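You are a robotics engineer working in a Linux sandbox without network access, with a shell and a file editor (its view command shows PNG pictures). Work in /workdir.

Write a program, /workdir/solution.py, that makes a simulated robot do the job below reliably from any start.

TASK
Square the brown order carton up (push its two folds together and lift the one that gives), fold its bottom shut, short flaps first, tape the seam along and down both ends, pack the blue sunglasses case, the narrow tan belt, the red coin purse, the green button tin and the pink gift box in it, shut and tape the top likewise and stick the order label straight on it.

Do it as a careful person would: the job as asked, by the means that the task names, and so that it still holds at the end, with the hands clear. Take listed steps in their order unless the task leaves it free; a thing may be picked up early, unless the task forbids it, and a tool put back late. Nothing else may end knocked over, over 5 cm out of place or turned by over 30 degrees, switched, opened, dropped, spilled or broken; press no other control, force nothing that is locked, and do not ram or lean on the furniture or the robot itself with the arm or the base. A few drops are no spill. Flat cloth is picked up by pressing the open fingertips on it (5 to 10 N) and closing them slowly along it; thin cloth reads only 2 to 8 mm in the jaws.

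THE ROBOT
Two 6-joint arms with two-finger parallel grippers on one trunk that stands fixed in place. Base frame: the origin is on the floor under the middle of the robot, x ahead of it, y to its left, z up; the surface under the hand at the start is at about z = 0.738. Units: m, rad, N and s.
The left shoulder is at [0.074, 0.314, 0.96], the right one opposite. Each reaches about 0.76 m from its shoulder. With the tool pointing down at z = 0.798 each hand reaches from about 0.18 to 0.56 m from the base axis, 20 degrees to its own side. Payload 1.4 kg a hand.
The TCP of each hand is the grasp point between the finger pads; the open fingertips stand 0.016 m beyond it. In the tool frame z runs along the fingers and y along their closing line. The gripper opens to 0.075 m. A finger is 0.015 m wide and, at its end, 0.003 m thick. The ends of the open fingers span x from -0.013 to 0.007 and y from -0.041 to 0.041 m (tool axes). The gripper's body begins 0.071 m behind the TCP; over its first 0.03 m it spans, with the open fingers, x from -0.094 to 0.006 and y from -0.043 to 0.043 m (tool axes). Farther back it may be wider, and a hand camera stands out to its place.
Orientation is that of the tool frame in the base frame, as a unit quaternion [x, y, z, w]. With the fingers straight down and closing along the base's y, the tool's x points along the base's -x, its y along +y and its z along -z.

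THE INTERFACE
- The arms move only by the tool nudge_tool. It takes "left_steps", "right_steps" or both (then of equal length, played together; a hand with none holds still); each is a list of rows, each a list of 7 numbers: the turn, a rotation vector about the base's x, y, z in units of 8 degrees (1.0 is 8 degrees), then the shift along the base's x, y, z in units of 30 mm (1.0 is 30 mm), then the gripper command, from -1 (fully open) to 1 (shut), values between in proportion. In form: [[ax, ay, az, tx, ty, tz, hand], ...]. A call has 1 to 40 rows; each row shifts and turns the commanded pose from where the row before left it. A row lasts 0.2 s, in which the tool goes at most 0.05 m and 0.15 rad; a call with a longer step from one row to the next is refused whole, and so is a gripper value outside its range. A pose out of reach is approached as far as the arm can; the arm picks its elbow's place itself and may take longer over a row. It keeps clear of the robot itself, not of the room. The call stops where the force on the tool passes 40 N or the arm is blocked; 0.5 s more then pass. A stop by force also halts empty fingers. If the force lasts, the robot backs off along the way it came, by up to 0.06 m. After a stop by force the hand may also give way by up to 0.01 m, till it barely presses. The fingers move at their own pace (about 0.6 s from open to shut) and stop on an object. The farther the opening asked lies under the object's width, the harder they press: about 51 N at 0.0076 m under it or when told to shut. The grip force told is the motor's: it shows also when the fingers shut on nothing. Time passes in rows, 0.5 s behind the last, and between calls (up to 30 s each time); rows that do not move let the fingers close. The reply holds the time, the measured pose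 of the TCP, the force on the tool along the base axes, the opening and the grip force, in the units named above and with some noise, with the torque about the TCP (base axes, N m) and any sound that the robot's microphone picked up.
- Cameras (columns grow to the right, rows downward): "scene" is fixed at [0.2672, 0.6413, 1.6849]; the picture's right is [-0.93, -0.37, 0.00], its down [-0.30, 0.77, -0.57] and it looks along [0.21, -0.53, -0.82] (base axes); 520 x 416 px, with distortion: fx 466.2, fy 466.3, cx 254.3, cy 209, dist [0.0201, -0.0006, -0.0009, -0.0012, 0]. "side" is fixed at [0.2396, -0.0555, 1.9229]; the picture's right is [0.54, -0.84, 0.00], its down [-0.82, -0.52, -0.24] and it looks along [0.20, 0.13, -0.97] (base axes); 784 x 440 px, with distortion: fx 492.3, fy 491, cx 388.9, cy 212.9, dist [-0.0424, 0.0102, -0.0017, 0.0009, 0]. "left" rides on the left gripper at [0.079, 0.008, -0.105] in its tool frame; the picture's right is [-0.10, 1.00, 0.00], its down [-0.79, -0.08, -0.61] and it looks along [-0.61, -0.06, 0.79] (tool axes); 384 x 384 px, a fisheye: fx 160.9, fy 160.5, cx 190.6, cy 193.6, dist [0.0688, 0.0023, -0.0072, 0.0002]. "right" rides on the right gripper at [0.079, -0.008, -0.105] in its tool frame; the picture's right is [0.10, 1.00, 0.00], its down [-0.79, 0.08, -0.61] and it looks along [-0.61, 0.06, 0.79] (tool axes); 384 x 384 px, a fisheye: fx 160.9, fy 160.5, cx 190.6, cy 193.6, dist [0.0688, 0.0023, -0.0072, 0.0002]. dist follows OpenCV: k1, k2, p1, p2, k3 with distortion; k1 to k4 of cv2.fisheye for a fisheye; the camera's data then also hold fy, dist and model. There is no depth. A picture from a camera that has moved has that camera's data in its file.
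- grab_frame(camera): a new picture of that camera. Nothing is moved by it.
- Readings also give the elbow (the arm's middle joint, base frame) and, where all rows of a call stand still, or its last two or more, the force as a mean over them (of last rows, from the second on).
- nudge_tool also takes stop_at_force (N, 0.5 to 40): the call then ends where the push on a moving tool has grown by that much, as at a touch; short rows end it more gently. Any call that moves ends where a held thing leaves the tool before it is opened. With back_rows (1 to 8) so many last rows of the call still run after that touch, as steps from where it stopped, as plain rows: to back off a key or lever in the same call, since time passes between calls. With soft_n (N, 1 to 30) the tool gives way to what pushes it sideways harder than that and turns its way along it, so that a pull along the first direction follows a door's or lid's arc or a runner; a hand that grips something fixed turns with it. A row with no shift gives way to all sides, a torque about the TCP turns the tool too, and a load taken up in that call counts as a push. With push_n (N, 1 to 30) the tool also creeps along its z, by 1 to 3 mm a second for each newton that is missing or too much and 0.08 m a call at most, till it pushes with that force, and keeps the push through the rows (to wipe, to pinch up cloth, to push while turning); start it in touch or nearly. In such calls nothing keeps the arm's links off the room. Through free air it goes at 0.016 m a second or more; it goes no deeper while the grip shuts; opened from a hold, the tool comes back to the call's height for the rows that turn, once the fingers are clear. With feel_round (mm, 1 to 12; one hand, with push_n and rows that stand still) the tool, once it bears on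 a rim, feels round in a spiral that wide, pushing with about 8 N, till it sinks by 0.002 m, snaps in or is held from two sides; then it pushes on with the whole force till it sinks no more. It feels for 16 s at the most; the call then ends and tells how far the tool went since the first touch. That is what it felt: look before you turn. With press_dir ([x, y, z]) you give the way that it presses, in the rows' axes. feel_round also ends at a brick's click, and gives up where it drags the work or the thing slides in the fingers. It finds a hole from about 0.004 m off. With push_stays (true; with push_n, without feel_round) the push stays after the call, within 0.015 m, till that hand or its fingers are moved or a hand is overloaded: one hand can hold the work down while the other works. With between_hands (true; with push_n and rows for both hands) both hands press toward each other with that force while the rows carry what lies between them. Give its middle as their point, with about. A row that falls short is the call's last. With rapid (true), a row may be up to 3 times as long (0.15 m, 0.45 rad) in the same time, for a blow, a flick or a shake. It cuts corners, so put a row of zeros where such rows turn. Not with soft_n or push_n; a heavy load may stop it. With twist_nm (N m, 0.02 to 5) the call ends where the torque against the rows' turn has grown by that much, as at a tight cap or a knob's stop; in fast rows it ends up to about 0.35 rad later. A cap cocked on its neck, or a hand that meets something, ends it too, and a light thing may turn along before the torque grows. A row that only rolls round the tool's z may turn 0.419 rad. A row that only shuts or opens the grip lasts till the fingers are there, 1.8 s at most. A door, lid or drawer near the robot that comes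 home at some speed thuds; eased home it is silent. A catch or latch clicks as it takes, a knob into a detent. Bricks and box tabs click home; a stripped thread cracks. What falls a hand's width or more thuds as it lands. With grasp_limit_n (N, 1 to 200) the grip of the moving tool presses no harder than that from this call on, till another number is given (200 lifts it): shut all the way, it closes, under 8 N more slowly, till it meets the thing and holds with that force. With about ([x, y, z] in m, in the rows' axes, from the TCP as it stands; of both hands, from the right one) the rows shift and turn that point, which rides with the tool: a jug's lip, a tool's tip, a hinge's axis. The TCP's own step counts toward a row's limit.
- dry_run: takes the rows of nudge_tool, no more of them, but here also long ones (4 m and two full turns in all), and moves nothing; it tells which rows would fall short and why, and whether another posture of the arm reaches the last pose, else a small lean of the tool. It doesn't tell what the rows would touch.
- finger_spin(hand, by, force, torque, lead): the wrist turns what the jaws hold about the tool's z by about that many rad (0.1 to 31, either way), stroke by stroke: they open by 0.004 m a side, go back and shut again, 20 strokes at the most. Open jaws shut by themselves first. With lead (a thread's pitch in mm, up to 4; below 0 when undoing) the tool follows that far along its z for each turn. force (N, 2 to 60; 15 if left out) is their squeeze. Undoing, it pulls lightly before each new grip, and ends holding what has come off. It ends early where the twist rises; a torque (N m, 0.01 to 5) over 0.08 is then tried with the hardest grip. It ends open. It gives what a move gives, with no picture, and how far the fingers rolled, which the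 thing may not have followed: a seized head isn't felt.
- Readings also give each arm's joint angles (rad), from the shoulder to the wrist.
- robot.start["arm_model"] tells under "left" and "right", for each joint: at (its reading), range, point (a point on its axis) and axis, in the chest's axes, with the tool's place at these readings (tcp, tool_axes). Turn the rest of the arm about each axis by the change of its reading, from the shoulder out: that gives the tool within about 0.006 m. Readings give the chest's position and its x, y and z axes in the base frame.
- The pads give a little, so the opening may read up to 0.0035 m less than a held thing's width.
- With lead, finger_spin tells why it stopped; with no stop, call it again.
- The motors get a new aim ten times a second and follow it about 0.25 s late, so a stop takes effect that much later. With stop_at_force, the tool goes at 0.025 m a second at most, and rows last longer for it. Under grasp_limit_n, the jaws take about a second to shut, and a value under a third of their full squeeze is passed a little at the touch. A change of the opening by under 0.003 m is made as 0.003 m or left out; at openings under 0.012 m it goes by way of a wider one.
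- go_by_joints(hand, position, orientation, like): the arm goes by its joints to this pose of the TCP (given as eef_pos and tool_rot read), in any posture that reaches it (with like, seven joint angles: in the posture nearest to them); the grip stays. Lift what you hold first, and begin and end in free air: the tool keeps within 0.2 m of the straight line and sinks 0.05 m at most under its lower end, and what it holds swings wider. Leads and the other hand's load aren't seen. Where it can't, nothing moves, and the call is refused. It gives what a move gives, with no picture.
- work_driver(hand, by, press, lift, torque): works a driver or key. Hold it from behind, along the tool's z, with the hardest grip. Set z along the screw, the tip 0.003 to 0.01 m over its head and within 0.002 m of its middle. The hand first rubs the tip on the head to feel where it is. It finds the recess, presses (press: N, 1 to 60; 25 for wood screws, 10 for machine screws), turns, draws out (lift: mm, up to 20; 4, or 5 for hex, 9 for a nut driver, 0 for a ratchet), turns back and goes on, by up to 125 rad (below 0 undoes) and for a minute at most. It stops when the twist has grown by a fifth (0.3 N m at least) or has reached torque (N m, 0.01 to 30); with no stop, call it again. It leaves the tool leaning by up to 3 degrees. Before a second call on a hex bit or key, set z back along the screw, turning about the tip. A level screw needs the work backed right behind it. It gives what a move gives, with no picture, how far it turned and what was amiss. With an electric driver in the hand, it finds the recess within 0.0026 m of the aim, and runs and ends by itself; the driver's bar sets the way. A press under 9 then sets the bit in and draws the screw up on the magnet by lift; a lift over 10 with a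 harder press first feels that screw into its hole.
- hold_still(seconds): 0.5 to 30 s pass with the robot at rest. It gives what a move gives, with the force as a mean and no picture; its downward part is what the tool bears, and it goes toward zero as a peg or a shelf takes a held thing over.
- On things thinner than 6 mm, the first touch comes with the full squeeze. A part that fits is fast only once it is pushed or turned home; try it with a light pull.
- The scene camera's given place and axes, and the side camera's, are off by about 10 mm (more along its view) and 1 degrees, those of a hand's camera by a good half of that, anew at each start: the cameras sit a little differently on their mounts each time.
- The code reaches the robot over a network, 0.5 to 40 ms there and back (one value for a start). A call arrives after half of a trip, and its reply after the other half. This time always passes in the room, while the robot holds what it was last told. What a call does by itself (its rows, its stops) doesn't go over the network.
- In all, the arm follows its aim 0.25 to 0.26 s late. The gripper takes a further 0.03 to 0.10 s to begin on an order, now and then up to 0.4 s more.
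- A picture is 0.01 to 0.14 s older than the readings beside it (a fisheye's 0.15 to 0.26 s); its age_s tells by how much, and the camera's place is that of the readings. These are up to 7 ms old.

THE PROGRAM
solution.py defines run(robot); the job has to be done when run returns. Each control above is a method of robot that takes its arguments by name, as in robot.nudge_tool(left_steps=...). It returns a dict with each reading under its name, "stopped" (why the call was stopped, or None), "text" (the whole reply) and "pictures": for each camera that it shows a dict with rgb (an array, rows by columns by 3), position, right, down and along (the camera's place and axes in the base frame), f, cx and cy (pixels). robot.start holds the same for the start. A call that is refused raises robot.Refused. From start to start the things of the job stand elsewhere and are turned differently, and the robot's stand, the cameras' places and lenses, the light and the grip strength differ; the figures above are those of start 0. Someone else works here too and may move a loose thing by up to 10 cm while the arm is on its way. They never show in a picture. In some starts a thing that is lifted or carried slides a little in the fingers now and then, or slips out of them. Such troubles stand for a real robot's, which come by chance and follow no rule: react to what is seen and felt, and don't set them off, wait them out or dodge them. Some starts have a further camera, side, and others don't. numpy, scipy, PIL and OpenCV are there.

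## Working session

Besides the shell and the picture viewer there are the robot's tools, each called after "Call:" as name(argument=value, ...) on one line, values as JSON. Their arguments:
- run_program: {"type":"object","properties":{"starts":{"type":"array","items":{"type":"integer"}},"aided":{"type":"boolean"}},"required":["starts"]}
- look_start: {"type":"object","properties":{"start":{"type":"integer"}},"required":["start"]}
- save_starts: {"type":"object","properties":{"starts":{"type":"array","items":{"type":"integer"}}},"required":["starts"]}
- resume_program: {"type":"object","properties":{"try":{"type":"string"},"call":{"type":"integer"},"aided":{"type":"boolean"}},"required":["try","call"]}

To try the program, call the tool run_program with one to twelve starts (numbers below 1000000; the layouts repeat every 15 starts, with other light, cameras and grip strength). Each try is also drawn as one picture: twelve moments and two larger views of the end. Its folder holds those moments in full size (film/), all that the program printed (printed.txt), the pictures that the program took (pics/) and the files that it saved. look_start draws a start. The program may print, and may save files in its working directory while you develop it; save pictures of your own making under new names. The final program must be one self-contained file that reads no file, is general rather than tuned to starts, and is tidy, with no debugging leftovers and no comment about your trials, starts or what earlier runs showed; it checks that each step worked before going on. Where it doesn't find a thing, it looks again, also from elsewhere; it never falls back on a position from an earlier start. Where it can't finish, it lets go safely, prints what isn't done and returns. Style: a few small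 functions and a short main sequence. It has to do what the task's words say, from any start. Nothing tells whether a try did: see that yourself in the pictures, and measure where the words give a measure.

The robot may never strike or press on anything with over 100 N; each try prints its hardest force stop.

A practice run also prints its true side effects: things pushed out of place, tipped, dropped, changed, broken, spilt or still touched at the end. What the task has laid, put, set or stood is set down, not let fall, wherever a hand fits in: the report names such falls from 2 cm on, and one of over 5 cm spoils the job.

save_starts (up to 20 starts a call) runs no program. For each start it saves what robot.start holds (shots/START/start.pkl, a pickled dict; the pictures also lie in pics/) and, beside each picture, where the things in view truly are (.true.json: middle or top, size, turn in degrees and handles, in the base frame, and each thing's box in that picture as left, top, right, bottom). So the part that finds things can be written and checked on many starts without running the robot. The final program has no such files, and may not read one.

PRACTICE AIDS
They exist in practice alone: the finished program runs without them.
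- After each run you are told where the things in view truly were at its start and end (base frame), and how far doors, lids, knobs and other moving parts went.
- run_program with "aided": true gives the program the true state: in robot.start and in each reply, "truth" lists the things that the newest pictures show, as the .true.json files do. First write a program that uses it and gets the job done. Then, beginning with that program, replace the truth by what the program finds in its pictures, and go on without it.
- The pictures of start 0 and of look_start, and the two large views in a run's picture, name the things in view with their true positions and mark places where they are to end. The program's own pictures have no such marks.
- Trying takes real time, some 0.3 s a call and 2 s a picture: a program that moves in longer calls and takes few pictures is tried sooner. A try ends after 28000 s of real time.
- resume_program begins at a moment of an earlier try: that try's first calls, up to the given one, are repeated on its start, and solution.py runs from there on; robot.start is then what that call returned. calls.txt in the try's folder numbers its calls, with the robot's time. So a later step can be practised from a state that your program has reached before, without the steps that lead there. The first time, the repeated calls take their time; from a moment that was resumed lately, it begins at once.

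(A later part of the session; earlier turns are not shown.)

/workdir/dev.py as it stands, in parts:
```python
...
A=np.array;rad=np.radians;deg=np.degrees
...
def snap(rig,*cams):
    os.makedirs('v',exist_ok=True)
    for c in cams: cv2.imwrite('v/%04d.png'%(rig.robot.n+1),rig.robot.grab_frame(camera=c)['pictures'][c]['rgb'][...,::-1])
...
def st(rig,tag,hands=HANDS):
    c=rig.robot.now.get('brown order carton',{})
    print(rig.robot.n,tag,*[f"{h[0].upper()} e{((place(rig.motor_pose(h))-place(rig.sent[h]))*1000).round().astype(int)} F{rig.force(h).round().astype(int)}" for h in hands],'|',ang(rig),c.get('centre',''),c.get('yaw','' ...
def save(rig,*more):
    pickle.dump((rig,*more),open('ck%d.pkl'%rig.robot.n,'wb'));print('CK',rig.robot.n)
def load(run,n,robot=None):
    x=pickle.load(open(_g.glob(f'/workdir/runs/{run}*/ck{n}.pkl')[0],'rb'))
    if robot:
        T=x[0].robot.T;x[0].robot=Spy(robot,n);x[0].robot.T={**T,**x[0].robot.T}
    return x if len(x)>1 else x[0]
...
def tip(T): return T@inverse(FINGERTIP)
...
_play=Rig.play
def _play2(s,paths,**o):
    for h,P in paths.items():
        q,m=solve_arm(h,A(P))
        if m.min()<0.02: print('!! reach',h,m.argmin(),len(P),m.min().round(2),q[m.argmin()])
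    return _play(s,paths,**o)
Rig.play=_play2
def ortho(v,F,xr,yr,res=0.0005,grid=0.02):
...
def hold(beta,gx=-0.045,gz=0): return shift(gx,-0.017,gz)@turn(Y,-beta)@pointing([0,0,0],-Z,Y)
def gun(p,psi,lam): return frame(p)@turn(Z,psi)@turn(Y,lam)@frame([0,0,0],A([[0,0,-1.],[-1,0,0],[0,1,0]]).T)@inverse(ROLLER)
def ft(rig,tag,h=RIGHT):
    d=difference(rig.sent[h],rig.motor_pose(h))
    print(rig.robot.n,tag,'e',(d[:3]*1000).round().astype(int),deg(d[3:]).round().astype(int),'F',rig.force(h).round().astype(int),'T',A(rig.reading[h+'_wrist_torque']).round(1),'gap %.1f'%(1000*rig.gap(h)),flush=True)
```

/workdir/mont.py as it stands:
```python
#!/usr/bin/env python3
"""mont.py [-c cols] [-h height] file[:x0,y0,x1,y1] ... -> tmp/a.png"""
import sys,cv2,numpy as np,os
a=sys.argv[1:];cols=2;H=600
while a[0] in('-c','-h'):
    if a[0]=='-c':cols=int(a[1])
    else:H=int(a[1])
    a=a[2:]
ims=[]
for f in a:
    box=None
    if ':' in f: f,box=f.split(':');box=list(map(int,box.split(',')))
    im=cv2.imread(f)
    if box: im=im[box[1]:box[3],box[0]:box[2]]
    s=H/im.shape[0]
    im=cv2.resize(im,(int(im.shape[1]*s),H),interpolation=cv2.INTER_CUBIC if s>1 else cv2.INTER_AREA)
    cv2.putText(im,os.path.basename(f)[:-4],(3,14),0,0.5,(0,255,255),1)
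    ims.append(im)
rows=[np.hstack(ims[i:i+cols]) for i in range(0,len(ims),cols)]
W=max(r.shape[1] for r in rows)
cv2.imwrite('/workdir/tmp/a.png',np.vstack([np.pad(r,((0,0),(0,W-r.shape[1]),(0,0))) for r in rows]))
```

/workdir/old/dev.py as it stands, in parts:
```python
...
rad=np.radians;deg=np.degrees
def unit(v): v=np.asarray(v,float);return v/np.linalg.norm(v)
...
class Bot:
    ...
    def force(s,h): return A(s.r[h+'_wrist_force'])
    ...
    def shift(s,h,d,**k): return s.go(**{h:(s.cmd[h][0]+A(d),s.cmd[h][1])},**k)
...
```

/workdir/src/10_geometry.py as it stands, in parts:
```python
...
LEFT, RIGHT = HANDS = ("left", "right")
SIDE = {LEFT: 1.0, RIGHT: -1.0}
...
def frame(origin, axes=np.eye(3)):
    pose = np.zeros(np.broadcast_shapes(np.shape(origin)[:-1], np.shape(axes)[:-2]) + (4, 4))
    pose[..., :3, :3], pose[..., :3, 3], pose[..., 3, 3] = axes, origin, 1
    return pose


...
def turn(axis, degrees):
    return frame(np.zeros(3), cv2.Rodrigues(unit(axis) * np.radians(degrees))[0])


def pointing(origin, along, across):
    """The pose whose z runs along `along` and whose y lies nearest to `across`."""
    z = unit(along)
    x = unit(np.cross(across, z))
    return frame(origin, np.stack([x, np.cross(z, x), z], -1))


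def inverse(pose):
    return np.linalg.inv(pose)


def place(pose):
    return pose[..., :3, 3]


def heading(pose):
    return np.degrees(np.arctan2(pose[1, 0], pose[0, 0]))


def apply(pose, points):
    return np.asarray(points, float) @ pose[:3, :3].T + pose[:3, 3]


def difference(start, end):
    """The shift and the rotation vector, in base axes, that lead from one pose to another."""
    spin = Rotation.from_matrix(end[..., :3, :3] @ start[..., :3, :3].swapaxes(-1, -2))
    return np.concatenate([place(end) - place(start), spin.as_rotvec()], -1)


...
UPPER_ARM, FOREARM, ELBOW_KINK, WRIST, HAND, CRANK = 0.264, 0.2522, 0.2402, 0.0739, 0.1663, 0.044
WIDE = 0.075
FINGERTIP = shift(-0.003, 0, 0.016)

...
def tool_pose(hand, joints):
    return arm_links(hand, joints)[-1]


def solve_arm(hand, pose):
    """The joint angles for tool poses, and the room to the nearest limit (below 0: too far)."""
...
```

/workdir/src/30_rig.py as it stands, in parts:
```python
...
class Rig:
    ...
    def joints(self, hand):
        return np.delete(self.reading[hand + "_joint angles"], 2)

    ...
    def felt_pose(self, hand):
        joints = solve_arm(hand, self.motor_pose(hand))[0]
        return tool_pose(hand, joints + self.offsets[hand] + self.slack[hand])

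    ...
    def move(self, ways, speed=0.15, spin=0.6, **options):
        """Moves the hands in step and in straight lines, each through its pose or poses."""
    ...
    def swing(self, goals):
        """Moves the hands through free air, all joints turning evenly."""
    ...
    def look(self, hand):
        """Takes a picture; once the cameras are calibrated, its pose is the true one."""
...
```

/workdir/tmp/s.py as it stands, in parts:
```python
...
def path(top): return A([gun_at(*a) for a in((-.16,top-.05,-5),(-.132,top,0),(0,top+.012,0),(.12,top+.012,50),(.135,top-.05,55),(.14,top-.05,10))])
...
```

View /workdir/tmp/a.png

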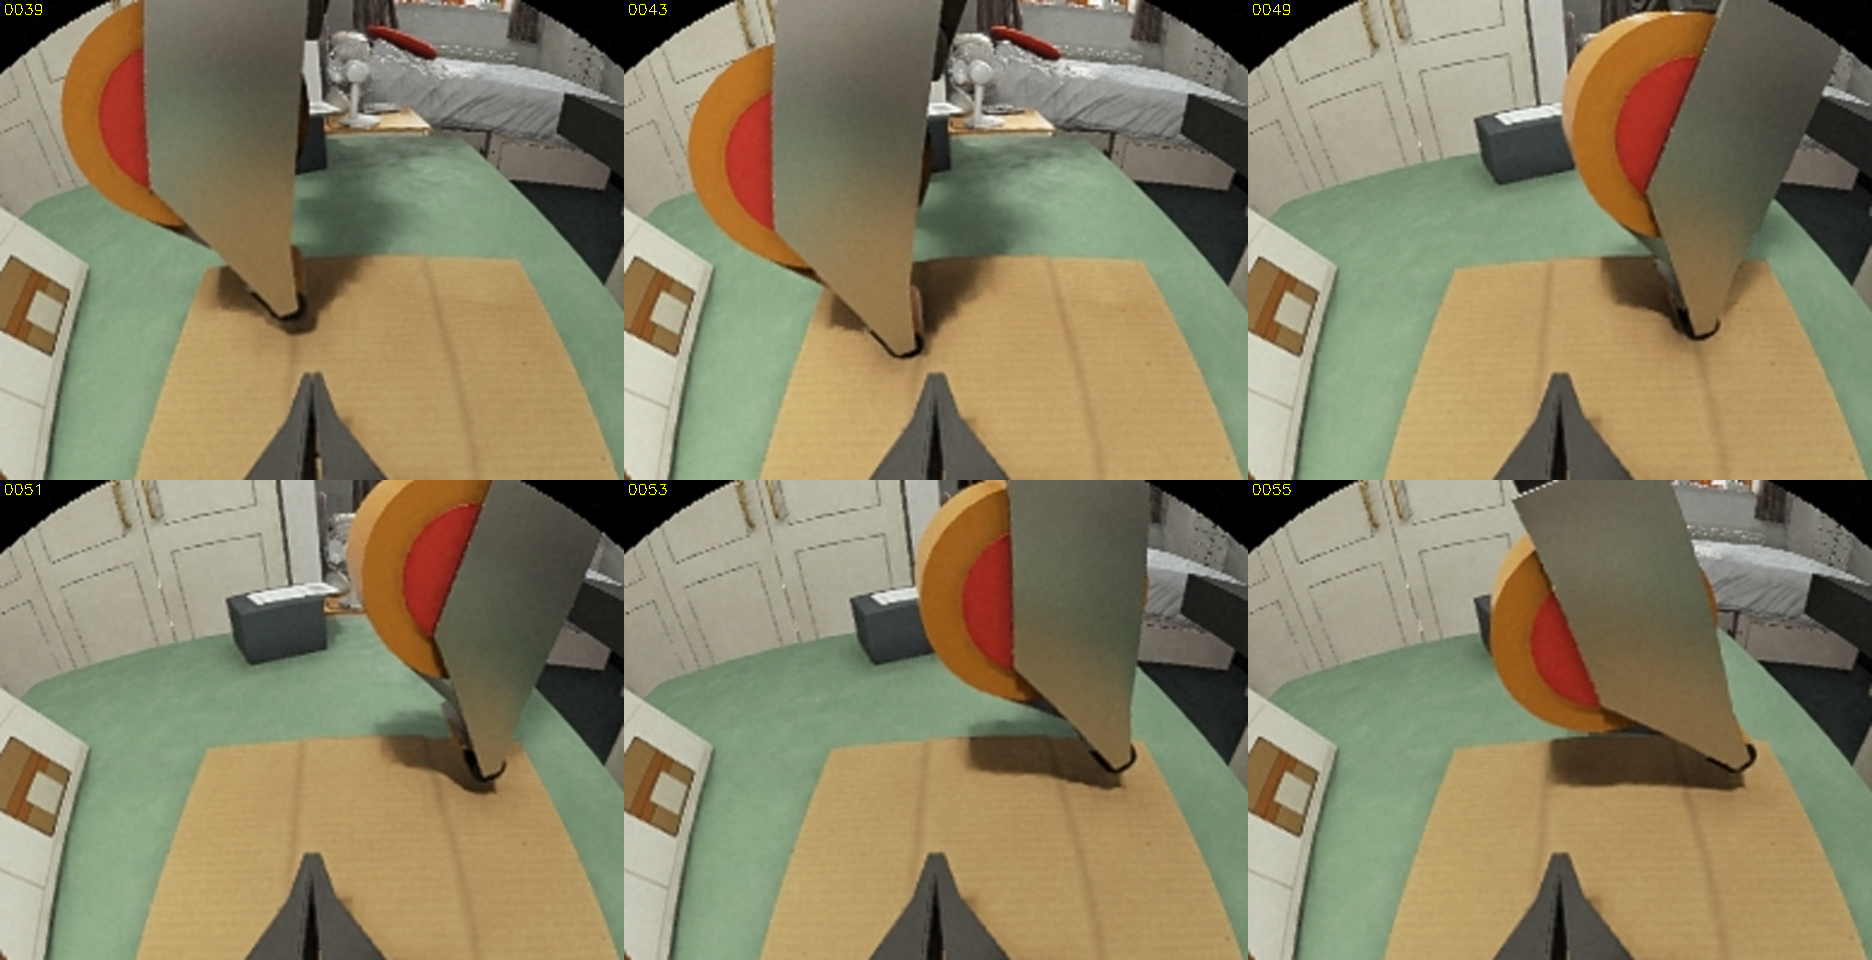

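```bash
cd /workdir && cat > solution.py <<'E'
import sys; sys.path.insert(0,'/workdir')
from dev import *
def run(robot):
    rig=load('012',49,robot)
    g=hold(30,-.045,-.006)
    P=lambda s,z,l:gun(A([.58,-.06,z])+s*A([np.cos(rad(183)),np.sin(rad(183)),0]),183,l)@g
    rig.move({RIGHT:P(.12,.758,20)},.04);ft(rig,'hard')
    rig.move({RIGHT:P(.0,.758,20)},.04);ft(rig,'back');rig.look(LEFT)
    rig.move({RIGHT:P(.0,.758,45)},.04);ft(rig,'lean')
    rig.move({RIGHT:P(.07,.758,45)},.04);ft(rig,'fwd');rig.look(LEFT)
    rig.move({RIGHT:P(.07,.86,45)},.04);ft(rig,'up');rig.look(LEFT)
    rig.move({RIGHT:shift(0,.08,0)@P(-.02,.90,30)});rig.look(LEFT)
    rig.move({RIGHT:shift(0,.08,0)@P(.12,.90,30)});rig.look(LEFT)
    rig.move({RIGHT:shift(0,.08,0)@P(.10,.95,40)});rig.look(LEFT)
E
```

```text
(no output)
```

Call:
resume_program(try="012_start4", call=49, aided=true)

```text
start 4: the program ran to its end; ended at 69 s after 14 calls; force stops 1, the hardest at 43 N; side effects: ord gun is still touched; ord carton left is still touched; picture: runs/013_start4/film.png
truly, at the start (base frame, m): brown order carton middle [0.511, 0.155, 0.741], turned -95.0 degrees; blue sunglasses case middle [0.521, 0.509, 0.76], turned -55.0 degrees; brown order carton inside top [0.467, 0.159, 0.828], turned -95.0 degrees; narrow tan belt middle [0.565, 0.595, 0.757], turned -58.0 degrees; red coin purse middle [0.47, 0.43, 0.755], turned -53.0 degrees; green button tin middle [0.617, 0.51, 0.755], turned -38.0 degrees; pink gift box middle [0.419, 0.51, 0.758], turned -64.0 degrees; order label middle [0.549, -0.458, 0.814], turned -74.0 degrees; brown order carton back bottom flap middle [0.403, -0.006, 0.751], turned to 0.0 degrees (shut 90.0, open 0.0); brown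 order carton right bottom flap middle [0.404, -0.041, 0.744], turned to -0.0 degrees (shut 90.0, open 0.0); brown order carton front bottom flap middle [0.418, 0.163, 0.741], turned to 0.0 degrees (shut 90.0, open 0.0); brown order carton back wall middle [0.497, -0.014, 0.751], turned to 178.0 degrees (shut 90.0, open 0.0); brown order carton left bottom flap middle [0.425, 0.198, 0.748], turned to 0.0 degrees (shut 90.0, open 0.0); brown order carton left wall middle [0.514, 0.19, 0.748], turned to 2.0 degrees (shut 90.0, open 0.0); brown order carton back top flap middle [0.59, -0.022, 0.751], turned to 0.0 degrees (shut 90.0, open 0.0); cream picking tray middle [0.519, 0.508, 0.745], turned -58.0 degrees
truly, at the end (base frame, m): blue sunglasses case middle [0.521, 0.509, 0.76], turned -55.0 degrees; brown order carton inside top [0.484, 0.14, 0.828], turned -95.0 degrees; narrow tan belt middle [0.565, 0.595, 0.757], turned -58.0 degrees; red coin purse middle [0.47, 0.43, 0.755], turned -53.0 degrees; green button tin middle [0.617, 0.51, 0.755], turned -38.0 degrees; pink gift box middle [0.419, 0.51, 0.758], turned -64.0 degrees; order label middle [0.549, -0.458, 0.814], turned -74.0 degrees; red tape gun middle [0.422, 0.003, 1.057], turned -6.0 degrees; brown order carton back wall middle [0.512, -0.034, 0.751], turned to 178.0 degrees (shut 90.0, open 0.0); brown order carton front top flap middle [0.621, 0.126, 0.741], turned to 0.0 degrees (shut 90.0, open 0.0); brown order carton back top flap middle [0.605, -0.043, 0.75], turned to 0.4 degrees (shut 90.0, open 0.0); brown order carton left wall middle [0.531, 0.17, 0.748], turned to 2.0 degrees (shut 90.0, open 0.0); brown order carton left top flap middle [0.621, 0.162, 0.748], turned to 0.0 degrees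 (shut 90.0, open 0.0); brown order carton front bottom flap middle [0.435, 0.144, 0.741], turned to 0.0 degrees (shut 90.0, open 0.0); brown order carton back bottom flap middle [0.418, -0.025, 0.751], turned to 0.0 degrees (shut 90.0, open 0.0); brown order carton left bottom flap middle [0.442, 0.179, 0.748], turned to 0.0 degrees (shut 90.0, open 0.0)
truly, parts that move: brown order carton back bottom flap turns from 90 (shut) to 0 (open) degrees: 0 at the start, 0 to 0 on the way, 0 at the end; brown order carton right bottom flap turns from 90 (shut) to 0 (open) degrees: -0 at the start, -0 to -0 on the way, -0 at the end; brown order carton front bottom flap turns from 90 (shut) to 0 (open) degrees: 0 at the start, 0 to 0 on the way, 0 at the end; brown order carton back wall turns from 90 (shut) to 0 (open) degrees: 178 at the start, 178 to 178 on the way, 178 at the end; brown order carton left bottom flap turns from 90 (shut) to 0 (open) degrees: 0 at the start, 0 to 0 on the way, 0 at the end; brown order carton left wall turns from 90 (shut) to 0 (open) degrees: 2 at the start, 2 to 2 on the way, 2 at the end; brown order carton back top flap turns from 90 (shut) to 0 (open) degrees: 0 at the start, 0 to 0.4 on the way, 0.4 at the end; brown order carton front top flap turns from 90 (shut) to 0 (open) degrees: 0 at the start, 0 to 0 on the way, 0 at the end
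50 hard e [0 1 4] [1 0 0] F [-2  0  8] T [-0.4 -0.1 -0. ] gap 21.8
51 back e [-4  1  5] [2 2 1] F [-3  0  5] T [-0. -0.  0.] gap 21.8
53 lean e [-1 -2 -1] [ 0 -2  0] F [1 0 2] T [ 0.2 -0.5  0.1] gap 21.8
54 fwd e [ 3 -2 -4] [-1 -3  0] F [2 0 2] T [ 0.1 -0.6  0. ] gap 21.8
56 up e [ -2  -6 -26] [-3  7 -3] F [-1  1 -5] T [ 0.   0.2 -0. ] gap 21.8
!! reach right 4 5 0.01 [0.435 0.118 1.932 0.183 0.781 2.048]
```

```bash
cd /workdir && python mont.py -c 3 -h 420 $(for f in runs/013_start4/v/*.png; do echo $f:40,0,344,220; done)
```

```text
(no output)
```

View /workdir/tmp/a.png

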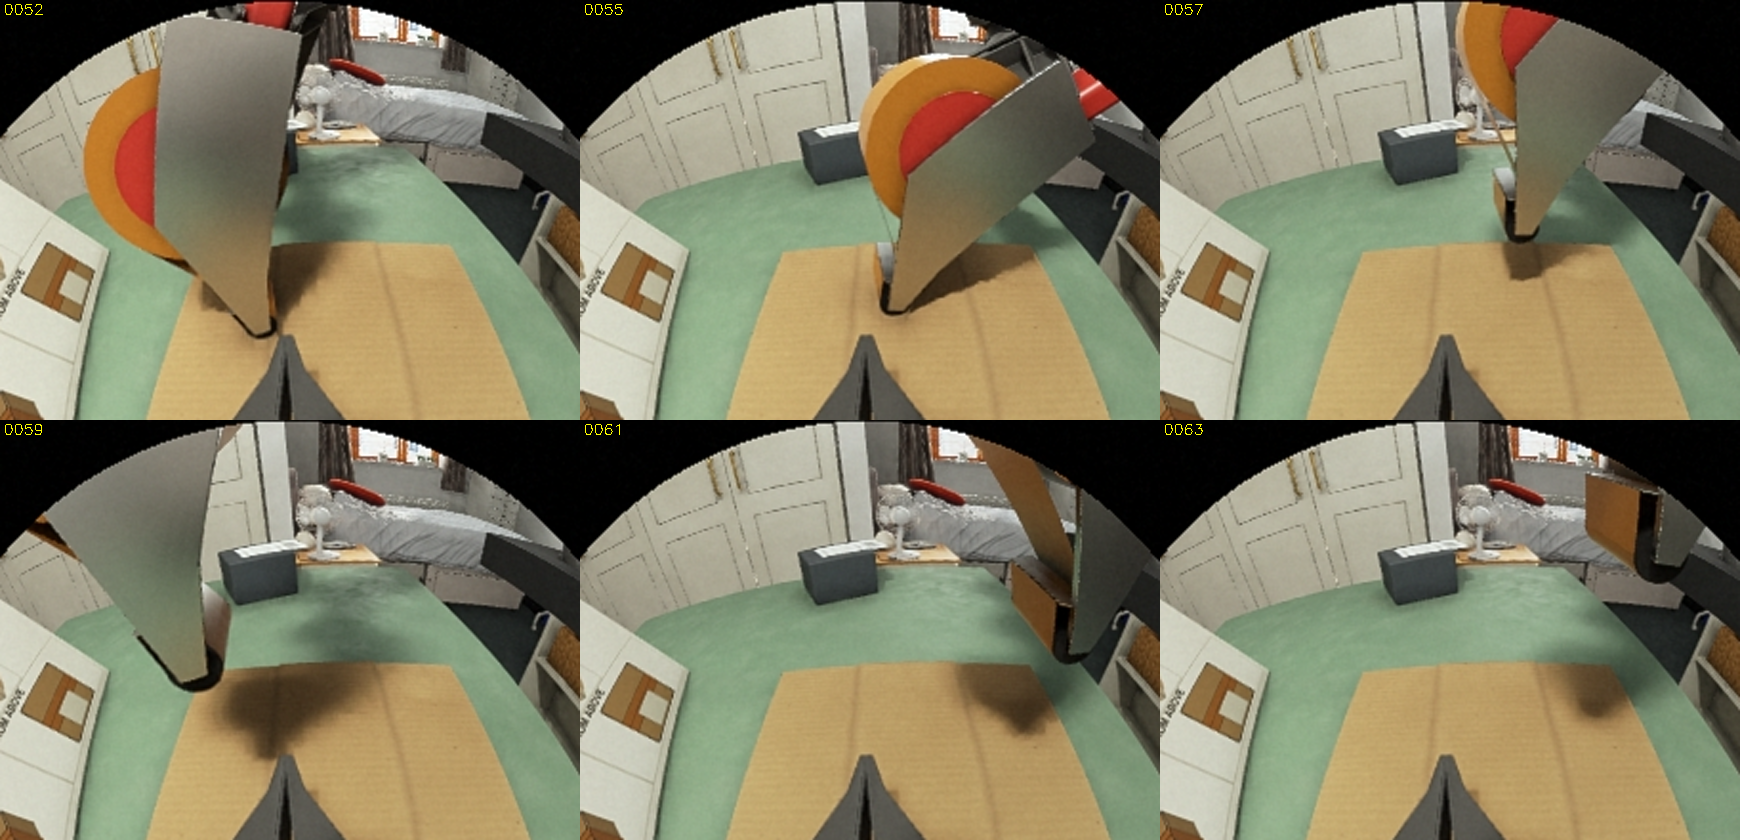

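```bash
cd /workdir && cat > solution.py <<'E'
import sys; sys.path.insert(0,'/workdir')
from dev import *
def run(robot):
    rig=load('008',25,robot)
    c=rig.robot.T['brown order carton'];zt=c['foot_top_z'][0]
    C=frame(c['centre'][:2]+[zt])@turn(Z,c['yaw']+90)@shift(0,.12,0)
    P=lambda a,z,t:tip(C@shift(0,-a,z)@turn(X,t)@turn(Y,-20)@pointing([0,0,0],-Z,Y))
    rig.swing({LEFT:P(-.02,.08,-8),RIGHT:P(.425,.08,8)})
    rig.move({LEFT:P(-.015,.002,-8),RIGHT:P(.421,.003,8)})
    rig.move({LEFT:P(.004,.001,-8),RIGHT:P(.400,.003,8)},.04);st(rig,'touch')
    for d in (.01,.016,.022,.028,.034,.04,.046):
        rig.move({LEFT:P(d,0.001,-8),RIGHT:P(.406-d,.04,8)},.04);st(rig,d)
        if rig.robot.T['left wall']['now']>6:break
    def at(th,sq,ll,lr):
        p=A([.24+.166*np.cos(rad(th)),.166*np.sin(rad(th))]);u=unit(p)*sq
        return {LEFT:P(u[0]-.003,0,-ll),RIGHT:P(*(p-u+[.003,-.003]),lr)}
    for th,sq,ll,lr in ((20,.014,10,5),(30,.012,12,2),(45,.01,18,-3),(60,.008,25,-8),(75,.008,33,-12),(90,.008,42,-15)):
        rig.move(at(th,sq,ll,lr),.06);st(rig,th)
    snap(rig,'scene','left','right');save(rig)
    for top in (105,115,125):
        rig.move(at(top,.008,top-63,-15),.06);st(rig,top)
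    snap(rig,'scene','left','right')
    for th in (110,100,90,80,70):
        rig.move(at(th,.004,55,-15),.06);st(rig,th)
    snap(rig,'scene');save(rig)
E
```

```text
(no output)
```

Call:
resume_program(try="008_start4", call=25, aided=true)

```text
start 4: the program ran to its end; ended at 56 s after 31 calls; force stops 0; side effects: ord carton is still touched; ord carton right is still touched; picture: runs/014_start4/film.png
truly, at the start (base frame, m): brown order carton middle [0.511, 0.155, 0.741], turned -95.0 degrees; blue sunglasses case middle [0.521, 0.509, 0.76], turned -55.0 degrees; brown order carton inside top [0.467, 0.159, 0.828], turned -95.0 degrees; narrow tan belt middle [0.565, 0.595, 0.757], turned -58.0 degrees; red coin purse middle [0.47, 0.43, 0.755], turned -53.0 degrees; green button tin middle [0.617, 0.51, 0.755], turned -38.0 degrees; pink gift box middle [0.419, 0.51, 0.758], turned -64.0 degrees; order label middle [0.549, -0.458, 0.814], turned -74.0 degrees; brown order carton back bottom flap middle [0.403, -0.006, 0.751], turned to 0.0 degrees (shut 90.0, open 0.0); brown order carton right bottom flap middle [0.404, -0.041, 0.744], turned to -0.0 degrees (shut 90.0, open 0.0); brown order carton front bottom flap middle [0.418, 0.163, 0.741], turned to 0.0 degrees (shut 90.0, open 0.0); brown order carton back wall middle [0.497, -0.014, 0.751], turned to 178.0 degrees (shut 90.0, open 0.0); brown order carton left bottom flap middle [0.425, 0.198, 0.748], turned to 0.0 degrees (shut 90.0, open 0.0); brown order carton left wall middle [0.514, 0.19, 0.748], turned to 2.0 degrees (shut 90.0, open 0.0); brown order carton back top flap middle [0.59, -0.022, 0.751], turned to 0.0 degrees (shut 90.0, open 0.0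); cream picking tray middle [0.519, 0.508, 0.745], turned -58.0 degrees
truly, at the end (base frame, m): brown order carton middle [0.515, 0.163, 0.743], turned -98.0 degrees; blue sunglasses case middle [0.524, 0.508, 0.76], turned -54.0 degrees; brown order carton inside top [0.47, 0.167, 0.83], turned -98.0 degrees; narrow tan belt middle [0.567, 0.594, 0.757], turned -57.0 degrees; red coin purse middle [0.473, 0.428, 0.755], turned -52.0 degrees; green button tin middle [0.621, 0.51, 0.755], turned -37.0 degrees; pink gift box middle [0.422, 0.508, 0.758], turned -63.0 degrees; order label middle [0.549, -0.458, 0.814], turned -74.0 degrees; brown order carton left wall middle [0.526, 0.243, 0.823], turned to 62.7 degrees (shut 90.0, open 0.0); brown order carton right wall middle [0.493, 0.002, 0.817], turned to 62.7 degrees (shut 90.0, open 0.0); brown order carton left bottom flap middle [0.436, 0.256, 0.823], turned to -0.0 degrees (shut 90.0, open 0.0); brown order carton back wall middle [0.504, 0.083, 0.897], turned to 117.3 degrees (shut 90.0, open 0.0); brown order carton right bottom flap middle [0.404, 0.015, 0.817], turned to 0.0 degrees (shut 90.0, open 0.0); brown order carton left top flap middle [0.615, 0.231, 0.823], turned to 0.0 degrees (shut 90.0, open 0.0); brown order carton back bottom flap middle [0.411, 0.095, 0.897], turned to 0.0 degrees (shut 90.0, open 0.0); brown order carton front bottom flap middle [0.422, 0.176, 0.744], turned to 1.3 degrees (shut 90.0, open 0.0)
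truly, parts that move: brown order carton back bottom flap turns from 90 (shut) to 0 (open) degrees: 0 at the start, 0 to 0 on the way, 0 at the end; brown order carton right bottom flap turns from 90 (shut) to 0 (open) degrees: -0 at the start, -0 to -0 on the way, 0 at the end; brown order carton front bottom flap turns from 90 (shut) to 0 (open) degrees: 0 at the start, 0 to 3.4 on the way, 1.3 at the end; brown order carton back wall turns from 90 (shut) to 0 (open) degrees: 178 at the start, 108.5 to 178 on the way, 117.3 at the end; brown order carton left bottom flap turns from 90 (shut) to 0 (open) degrees: 0 at the start, 0 to 0 on the way, -0 at the end; brown order carton left wall turns from 90 (shut) to 0 (open) degrees: 2 at the start, 2 to 71.5 on the way, 62.7 at the end; brown order carton back top flap turns from 90 (shut) to 0 (open) degrees: 0 at the start, 0 to 0 on the way, 0 at the end; brown order carton right wall turns from 90 (shut) to 0 (open) degrees: 2 at the start, 2 to 71.5 on the way, 62.7 at the end
-4  0] | lw=2 rw=2   
30 0.016 L e[ 1 17  0] F[0 6 7] R e[ -4 -13  -3] F[-2 -7  0] | lw=2 rw=2   
31 0.022 L e[ 1 22  0] F[-1  8  8] R e[ -5 -19  -4] F[-2 -7  0] | lw=2 rw=2   
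32 0.028 L e[ 2 27  0] F[ 0 10  7] R e[ -6 -23  -4] F[-3 -8  1] | lw=2 rw=2   
33 0.034 L e[ 2 32 -1] F[ 0 12  7] R e[ -7 -29  -6] F[ -4 -11   1] | lw=2 rw=2   
34 0.04 L e[ 3 37  0] F[ 1 14  4] R e[ -9 -34  -6] F[ -4 -12   0] | lw=2 rw=2   
35 0.046 L e[ 3 41  0] F[ 1 14  3] R e[-11 -39  -6] F[ -4 -13   1] | lw=2 rw=2   
36 20 L e[ 1 13  0] F[-3  4  5] R e[ -7 -17  -5] F[ 2 -4  0] | lw=2 rw=2   
37 30 L e[ 1 12  1] F[-3  4  3] R e[ -7 -21  -4] F[-1 -6  0] | lw=2 rw=2   
38 45 L e[ 1 11  1] F[-1  5  4] R e[-11 -33   1] F[ -4 -11   2] | lw=2 rw=2   
39 60 L e[ 1 10  1] F[-3  6  7] R e[-15 -50   8] F[ -5 -16   4] | lw=2 rw=2   
!! reach right 3 4 -0.43 [0.68  1.217 0.24  1.564 1.958 0.707]
40 75 L e[ 1 11  1] F[-2  8  8] R e[ -1 -21   6] F[ 0 -4  6] | lw=64 rw=64   
!! reach right 3 4 -1.11 [0.745 1.237 0.24  1.609 2.001 0.774]
41 90 L e[ 0 12  1] F[-3 10  9] R e[  8 -36  16] F[ 4 -6 12] | fbf=1 lw=65 rw=65   
CK 44
!! reach right 3 4 -1.65 [0.793 1.265 0.24  1.603 2.003 0.826]
45 105 L e[ 0 11  1] F[-2 11 10] R e[ 15 -53  28] F[  3 -11  20] | fbf=3 lw=65 rw=65 [0.509, 0.164, 0.744] -97.0 3
!! reach right 2 3 -1.99 [0.82  1.291 0.24  1.59  2.003 0.856]
46 115 L e[ 2 11  1] F[-1 13  9] R e[ 23 -66  37] F[  8 -13  23] | fbf=3 lw=63 rw=63 [0.51, 0.164, 0.745] -98.0 3
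!! reach right 2 3 -2.3 [0.844 1.321 0.24  1.57  2.004 0.883]
47 125 L e[ 6 10  4] F[-4  8 14] R e[ 39 -61  48] F[  4 -16  32] | fbf=1 lw=70 rw=70 [0.512, 0.163, 0.745] -99.0 2
!! reach right 0 4 -2.17 [0.834 1.309 0.24  1.578 2.004 0.872]
51 110 L e[6 7 2] F[ 1 10  4] R e[ 19 -57  31] F[  3 -10  19] | fbf=1 lw=66 rw=66 [0.512, 0.163, 0.744] -99.0 2
!! reach right 0 3 -1.68 [0.794 1.264 0.24  1.604 2.003 0.828]
52 100 L e[6 7 2] F[ 2 10  4] R e[ 11 -43  21] F[ 2 -8 14] | fbf=1 lw=68 rw=68 [0.512, 0.163, 0.744] -99.0 2
!! reach right 0 3 -1.32 [0.764 1.243 0.24  1.611 2.001 0.794]
53 90 L e[6 7 2] F[ 2 10  5] R e[  5 -31  14] F[ 4 -6 11] | fbf=1 lw=68 rw=68 [0.512, 0.163, 0.743] -99.0 1
!! reach right 0 3 -0.96 [0.73  1.229 0.24  1.61  2.    0.757]
54 80 L e[6 8 2] F[ 1 10  5] R e[ -5 -22   8] F[-2 -4  5] | fbf=1 lw=66 rw=66 [0.512, 0.163, 0.743] -99.0 1
!! reach right 0 3 -0.59 [0.694 1.223 0.24  1.6   1.997 0.718]
55 70 L e[6 8 2] F[1 9 4] R e[ -9 -17   3] F[ 1 -1  4] | fbf=1 lw=62 rw=62 [0.515, 0.163, 0.743] -98.0 1
CK 56
```

```bash
cd /workdir && cat > tmp/t.py <<'E'
import sys; sys.path.insert(0,'/workdir')
from dev import *
def jac(h,q): return difference(tool_pose(h,q),tool_pose(h,q+1e-5*np.eye(6)))/1e-5
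for r,n,h in(('011',36,RIGHT),('012',49,RIGHT),('014',44,LEFT),('014',56,LEFT),('009',53,LEFT),('009',53,RIGHT)):
    rig=load(r,n);q=rig.joints(h);e=q-solve_arm(h,rig.sent[h])[0]
    w=np.r_[rig.force(h),rig.reading[h+'_wrist_torque']]
    print(r,n,h,'err',e,'tau',jac(h,q)@w)
print(rig.reading['text'])
E
python tmp/t.py; python mont.py -c 3 -h 420 runs/014_start4/v/00{42,43,44}.png
```

```text
011 36 right err [ 0.     0.007 -0.005  0.033  0.057 -0.003] tau [-0.662  2.012  0.977  0.061  0.733  0.177]
012 49 right err [-0.001  0.013 -0.     0.011  0.01   0.003] tau [-1.163 -0.892 -1.459 -0.591  0.075  0.072]
014 44 left err [-0.015 -0.012 -0.004  0.018  0.039 -0.006] tau [-4.378 -3.732 -1.69   0.127  0.347 -0.056]
014 56 left err [-0.014 -0.001 -0.009 -0.015 -0.     0.001] tau [-4.061 -2.163 -1.7   -0.491  0.329 -0.102]
009 53 left err [-0.007 -0.025  0.01   0.001 -0.037  0.039] tau [-1.772 -5.416 -2.708  0.132 -0.682  0.326]
009 53 right err [-0.    -0.002  0.002  0.019  0.009 -0.003] tau [-0.686  0.088 -0.681 -0.432  0.337  0.023]
time: 55.1
left_eef_pos: [0.5204, 0.294, 0.7668]
left_tool_rot: [-0.061, 0.811, -0.564, 0.141]
left_wrist_force: [1.5, 4.2, 11.7]
left_wrist_torque: [0.88, 0.26, -0.17]
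left_finger_gap: 0.0
left_gripper_force: 42.9
left_joint angles: [-0.33, 1.255, 0.0, 1.148, 0.764, 0.33, -0.195]
left_elbow: [0.316, 0.388, 1.0421]
right_eef_pos: [0.4848, -0.0346, 0.8731]
right_tool_rot: [0.13, 0.905, 0.374, 0.158]
right_wrist_force: [3.1, 0.3, -0.7]
right_wrist_torque: [0.02, 0.03, 0.01]
right_finger_gap: 0.0
right_gripper_force: 42.7
right_joint angles: [0.346, 0.574, 0.0, 1.789, 0.07, 1.086, 0.815]
right_elbow: [0.2139, -0.245, 1.1821]
right joints allow a turn about the tool's z of: [1.222, -2.967]
chest position: [-0.0003, -0.0002, 0.9602]
chest axes: [[1.0, 0.0, 0.0002], [0.0, 1.0, 0.0001], [-0.0002, -0.0001, 1.0]]
```

View /workdir/tmp/a.png

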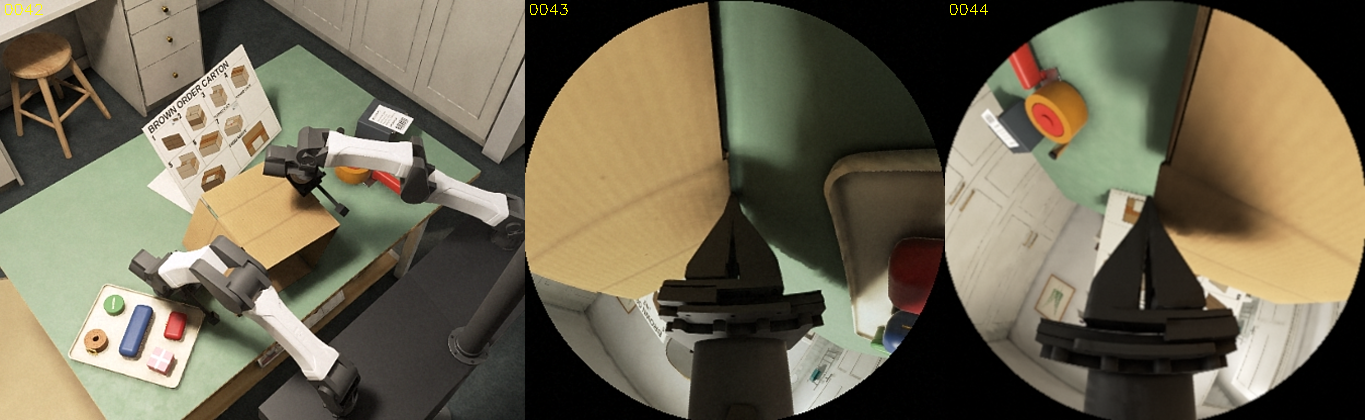

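```bash
cd /workdir && python - <<'E'
s=open('src/10_geometry.py').read()
if 'def bearing_on' not in s:
    s=s.replace("WIDE = 0.075\n","STIFFNESS = np.array([280.0, 280.0, 280.0, 15.0, 15.0, 15.0])\nWIDE = 0.075\n")
    s+='''def joint_rates(hand, joints, point=FINGERTIP):
    """How a frame that rides on the tool shifts and turns with each joint."""
    return difference(tool_pose(hand, joints) @ point,
                      tool_pose(hand, joints + 1e-5 * np.eye(6)) @ point) / 1e-5


def bearing_on(hand, pose, force, point=FINGERTIP):
    """The pose to ask for, so that the soft arm stands at `pose` and pushes with `force`."""
    joints = solve_arm(hand, pose)[0]
    give = joint_rates(hand, joints, point)[:, :3] @ force / STIFFNESS
    return tool_pose(hand, joints + give) @ inverse(tool_pose(hand, joints)) @ pose


'''
    open('src/10_geometry.py','w').write(s)
d=open('dev.py').read()
if 'log.pkl' not in d:
    d=d.replace("    return _play(s,paths,**o)\n","""    r=_play(s,paths,**o)
    with open('log.pkl','ab') as f: pickle.dump(dict(n=s.robot.n,sent=dict(s.sent),pose=dict(s.pose),felt={h:s.felt_pose(h) for h in HANDS},truth=s.robot.now,r={k:v for k,v in s.reading.items() if k not in('pictures','truth','text')}),f)
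    return r
def log(run):
    out=[]
    with open(_g.glob(f'/workdir/runs/{run}*/log.pkl')[0],'rb') as f:
        while True:
            try: out.append(pickle.load(f))
            except EOFError: return out
""")
    open('dev.py','w').write(d)
E
cat > solution.py <<'E'
import sys; sys.path.insert(0,'/workdir')
from dev import *
def run(robot):
    rig=load('008',25,robot)
    def CC():
        c=rig.robot.T['brown order carton'];return frame(c['centre'][:2]+[.739])@turn(Z,c['yaw']+90)@shift(0,.12,0)
    C=CC()
    def P(h,a,z,t,fa=0,fz=0): return bearing_on(h,tip(C@shift(0,-a,z)@turn(X,-t*SIDE[h])@turn(Y,-20)@pointing([0,0,0],-Z,Y)),C[:3,:3]@[0,-fa,fz])
    both=lambda z,f:{LEFT:P(LEFT,.04,z,0,0,f),RIGHT:P(RIGHT,.366,z,0,0,f)}
    rig.swing(both(.05,0));rig.move(both(.01,0),.08);rig.move(both(.01,-7),.04);st(rig,'press')
    C=shift(.45,.17,.739);rig.move(both(.01,-7),.08);st(rig,'slid');rig.move(both(.06,0));snap(rig,'side');st(rig,'up');print(rig.robot.now.keys())
    t=rig.robot.T['back wall'];C=frame(t['pivot'][:2]+[.739])@turn(Z,deg(np.arctan2(-t['axis'][1],-t['axis'][0])))@shift(0,.406,0);print(C[:3,3],heading(C))
    rig.move({LEFT:P(LEFT,-.02,.05,25),RIGHT:P(RIGHT,.425,.05,12)});save(rig,C)
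    for ll,lr,zr in((35,12,.003),(45,12,.003),(25,12,.003),(35,3,.003),(35,25,.003),(35,30,.009),(15,12,.003)):
        rig.move({LEFT:P(LEFT,-.014,.003,ll),RIGHT:P(RIGHT,.42,zr+.001,lr)})
        H=lambda f,z:{LEFT:P(LEFT,-.003,.002,ll,f,-2),RIGHT:P(RIGHT,.409,zr+z,lr,-f,0)}
        rig.move(H(4,0),.04)
        for f in (5,9,13,17,21,25):
            rig.move(H(f,.03),.06)
            if rig.robot.T['left wall']['now']>6:break
        st(rig,(ll,lr,zr,f));rig.move(H(3,.03),.08);rig.move(H(1,0),.08)
E
```

```text
(no output)
```

Call:
resume_program(try="008_start4", call=25, aided=true)

```text
start 4: the program ran to its end; ended at 103 s after 77 calls; force stops 0; side effects: ord carton back is still touched; ord carton left is still touched; picture: runs/015_start4/film.png
truly, at the start (base frame, m): brown order carton middle [0.511, 0.155, 0.741], turned -95.0 degrees; blue sunglasses case middle [0.521, 0.509, 0.76], turned -55.0 degrees; brown order carton inside top [0.467, 0.159, 0.828], turned -95.0 degrees; narrow tan belt middle [0.565, 0.595, 0.757], turned -58.0 degrees; red coin purse middle [0.47, 0.43, 0.755], turned -53.0 degrees; green button tin middle [0.617, 0.51, 0.755], turned -38.0 degrees; pink gift box middle [0.419, 0.51, 0.758], turned -64.0 degrees; order label middle [0.549, -0.458, 0.814], turned -74.0 degrees; brown order carton back bottom flap middle [0.403, -0.006, 0.751], turned to 0.0 degrees (shut 90.0, open 0.0); brown order carton right bottom flap middle [0.404, -0.041, 0.744], turned to -0.0 degrees (shut 90.0, open 0.0); brown order carton front bottom flap middle [0.418, 0.163, 0.741], turned to 0.0 degrees (shut 90.0, open 0.0); brown order carton back wall middle [0.497, -0.014, 0.751], turned to 178.0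 degrees (shut 90.0, open 0.0); brown order carton left bottom flap middle [0.425, 0.198, 0.748], turned to 0.0 degrees (shut 90.0, open 0.0); brown order carton left wall middle [0.514, 0.19, 0.748], turned to 2.0 degrees (shut 90.0, open 0.0); brown order carton back top flap middle [0.59, -0.022, 0.751], turned to 0.0 degrees (shut 90.0, open 0.0); cream picking tray middle [0.519, 0.508, 0.745], turned -58.0 degrees
truly, at the end (base frame, m): blue sunglasses case middle [0.521, 0.509, 0.76], turned -55.0 degrees; brown order carton inside top [0.411, 0.052, 0.829], turned -88.0 degrees; narrow tan belt middle [0.565, 0.595, 0.757], turned -58.0 degrees; red coin purse middle [0.47, 0.43, 0.755], turned -53.0 degrees; green button tin middle [0.617, 0.51, 0.755], turned -38.0 degrees; pink gift box middle [0.419, 0.51, 0.758], turned -64.0 degrees; order label middle [0.549, -0.458, 0.814], turned -74.0 degrees; brown order carton left wall middle [0.455, 0.089, 0.749], turned to 2.0 degrees (shut 90.0, open 0.0); brown order carton back wall middle [0.461, -0.116, 0.75], turned to 178.0 degrees (shut 90.0, open 0.0); brown order carton right bottom flap middle [0.372, -0.154, 0.743], turned to 0.0 degrees (shut 90.0, open 0.0); red tape gun middle [0.498, -0.306, 0.768], turned -1.0 degrees; brown order carton left top flap middle [0.545, 0.092, 0.749], turned to 0.1 degrees (shut 90.0, open 0.0); brown order carton left bottom flap middle [0.365, 0.086, 0.749], turned to 0.2 degrees (shut 90.0, open 0.0); brown order carton back bottom flap middle [0.367, -0.119, 0.75], turned to 0.2 degrees (shut 90.0, open 0.0); brown order carton back top flap middle [0.555, -0.113, 0.75], turned to -0.0 degrees (shut 90.0, open 0.0); brown order carton front top flap middle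 [0.55, 0.057, 0.742], turned to 0.0 degrees (shut 90.0, open 0.0)
truly, parts that move: brown order carton back bottom flap turns from 90 (shut) to 0 (open) degrees: 0 at the start, 0 to 0.2 on the way, 0.2 at the end; brown order carton right bottom flap turns from 90 (shut) to 0 (open) degrees: -0 at the start, -0 to -0 on the way, 0 at the end; brown order carton front bottom flap turns from 90 (shut) to 0 (open) degrees: 0 at the start, 0 to 0 on the way, 0 at the end; brown order carton back wall turns from 90 (shut) to 0 (open) degrees: 178 at the start, 178 to 178 on the way, 178 at the end; brown order carton left bottom flap turns from 90 (shut) to 0 (open) degrees: 0 at the start, 0 to 0.2 on the way, 0.2 at the end; brown order carton left wall turns from 90 (shut) to 0 (open) degrees: 2 at the start, 2 to 2 on the way, 2 at the end; brown order carton back top flap turns from 90 (shut) to 0 (open) degrees: 0 at the start, -0.1 to 0 on the way, -0 at the end; brown order carton right wall turns from 90 (shut) to 0 (open) degrees: 2 at the start, 2 to 2 on the way, 2 at the end
28 press L e[9 0 6] F[0 0 8] R e[9 3 9] F[ 1  1 14] | lw=2 rw=2   
29 slid L e[16  9  5] F[2 3 7] R e[22 14  9] F[3 3 8] | lw=2 rw=2   
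31 up L e[ 2  2 -1] F[ 2 -1  0] R e[-1  1 -2] F[ 0 -2 -1] | lw=2 rw=2   
dict_keys(['blue sunglasses case', 'inside', 'narrow tan belt', 'red coin purse', 'green button tin', 'pink gift box', 'order label', 'left wall', 'right wall', 'left bottom flap', 'right bottom flap', 'back wall', 'red tape gun', 'front bottom flap', 'left top flap', 'back bottom flap'])
[0.46  0.188 0.739] 0.572938697682913
CK 32
40 (35, 12, 0.003, 25) L e[ 15  37 -24] F[-1 21  4] R e[  7 -54 -20] F[  1 -20   1] | lw=2 rw=2   
50 (45, 12, 0.003, 25) L e[ 2  4 -3] F[-1  1  0] R e[ 0 -1 -1] F[-2  0  0] | lw=2 rw=2   
60 (25, 12, 0.003, 25) L e[ 0  1 -2] F[0 0 0] R e[ 0 -2 -1] F[ 1 -1  1] | lw=2 rw=2   
70 (35, 3, 0.003, 25) L e[ 2  2 -1] F[-1  0  1] R e[-1 -3 -2] F[-1  0 -1] | lw=2 rw=2   
80 (35, 25, 0.003, 25) L e[ 1  1 -2] F[ 1  0 -1] R e[ 1 -2 -2] F[1 0 0] | lw=2 rw=2   
90 (35, 30, 0.009, 25) L e[ 1  2 -1] F[-1  0  1] R e[ 0 -2 -2] F[ 3 -1 -1] | lw=2 rw=2   
100 (15, 12, 0.003, 25) L e[-2  2 -3] F[0 0 0] R e[ 0 -2 -3] F[ 2  0 -1] | lw=2 rw=2
```

```bash
cd /workdir && cat > tmp/t.py <<'E'
import sys; sys.path.insert(0,'/workdir')
from dev import *
L=log('015');_,C=load('015',32)
for h in HANDS:
    E=[];T=[]
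    for l in L:
        q=np.delete(l['r'][h+'_joint angles'],2);E.append(q-solve_arm(h,l['sent'][h])[0])
        T.append(joint_rates(h,q,np.eye(4))@np.r_[l['r'][h+'_wrist_force'],l['r'][h+'_wrist_torque']])
    E=A(E);T=A(T)
    for j in range(6):
        p=np.polyfit(E[:,j],T[:,j],1);print(h,j,p.round(2),(T[:,j]-np.polyval(p,E[:,j])).std().round(2),np.ptp(T[:,j]).round(2))
for l in L[6:22]:
    print(l['n'],*[(place(inverse(C)@l['felt'][h]@FINGERTIP)*1000).round() for h in HANDS],*[round(deg(np.arcsin(l['felt'][h][1,2]))) for h in HANDS],*[A(l['r'][h+'_wrist_force']).round() for h in HANDS],(apply(inverse(C),l['truth']['back wall']['pivot'])*1000).round())
E
python tmp/t.py
```

```text
left 0 [298.03   0.35] 0.66 8.93
left 1 [211.56  -0.43] 0.64 5.13
left 2 [-6.16 -0.14] 0.55 3.17
left 3 [16.24  0.05] 0.17 1.2
left 4 [12.29 -0.02] 0.14 3.65
left 5 [9.32 0.  ] 0.05 0.96
right 0 [292.98   0.34] 0.6 9.15
right 1 [276.65  -0.68] 0.86 8.07
right 2 [71.34 -0.26] 0.89 5.2
right 3 [15.44  0.03] 0.28 2.34
right 4 [13.16 -0.  ] 0.13 4.28
right 5 [10.78  0.02] 0.06 1.15
33 [ 1. 13.  3.] [   1. -416.    9.] -32 12 [0. 0. 0.] [-1.  1.  4.] [   0. -406.   10.]
34 [-2.  4.  2.] [   0. -407.    5.] -33 12 [-1.  7.  6.] [-1. -4.  2.] [   0. -406.    9.]
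35 [-2.  3.  2.] [  -0. -406.   32.] -33 12 [-2.  8.  4.] [-0. -4. -2.] [  -2. -406.   35.]
36 [-2.  2.  2.] [   0. -405.   33.] -33 12 [ 0. 10.  4.] [ 0. -6.  0.] [  -1. -406.   37.]
37 [-3.  1.  2.] [   2. -404.   34.] -33 13 [-3. 11.  4.] [ -0. -11.   0.] [   1. -406.   38.]
38 [-2. -1.  3.] [   1. -403.   34.] -33 13 [-1. 16.  5.] [  0. -14.  -1.] [  -0. -407.   37.]
39 [-3. -3.  3.] [   1. -402.   35.] -34 13 [-2. 20.  4.] [  2. -17.  -0.] [   1. -407.   38.]
40 [-3. -3.  3.] [   1. -401.   35.] -34 13 [-1. 21.  4.] [  1. -20.   1.] [   1. -407.   39.]
41 [-1.  2.  2.] [   0. -405.   35.] -33 13 [-2.  1.  1.] [-2. -0.  0.] [  -0. -409.   10.]
42 [-1.  2.  2.] [   0. -406.    7.] -33 12 [-1.  4.  6.] [-4. -1.  9.] [  -0. -410.    4.]
43 [-0. 14.  2.] [   1. -411.    8.] -41 14 [-2. -0.  1.] [0. 2. 4.] [  -0. -410.    4.]
44 [-4.  0.  2.] [   1. -403.    8.] -42 14 [-2.  4.  2.] [-4. -5. 14.] [   1. -408.    4.]
45 [-4. -1.  2.] [   1. -397.   34.] -42 14 [-1.  1.  2.] [ 0. -0. -2.] [   1. -409.    4.]
46 [-7. -6.  5.] [  -0. -386.   38.] -44 18 [-0.  2. -1.] [-0.  1. -1.] [  -2. -414.    4.]
47 [-10. -12.   9.] [  -2. -376.   40.] -46 20 [-1.  2.  1.] [ 2. -0. -2.] [  -1. -420.    4.]
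48 [-14. -18.  13.] [  -4. -364.   44.] -48 23 [-1.  1.  0.] [ 3. -0. -1.] [  -1. -426.    4.]
```

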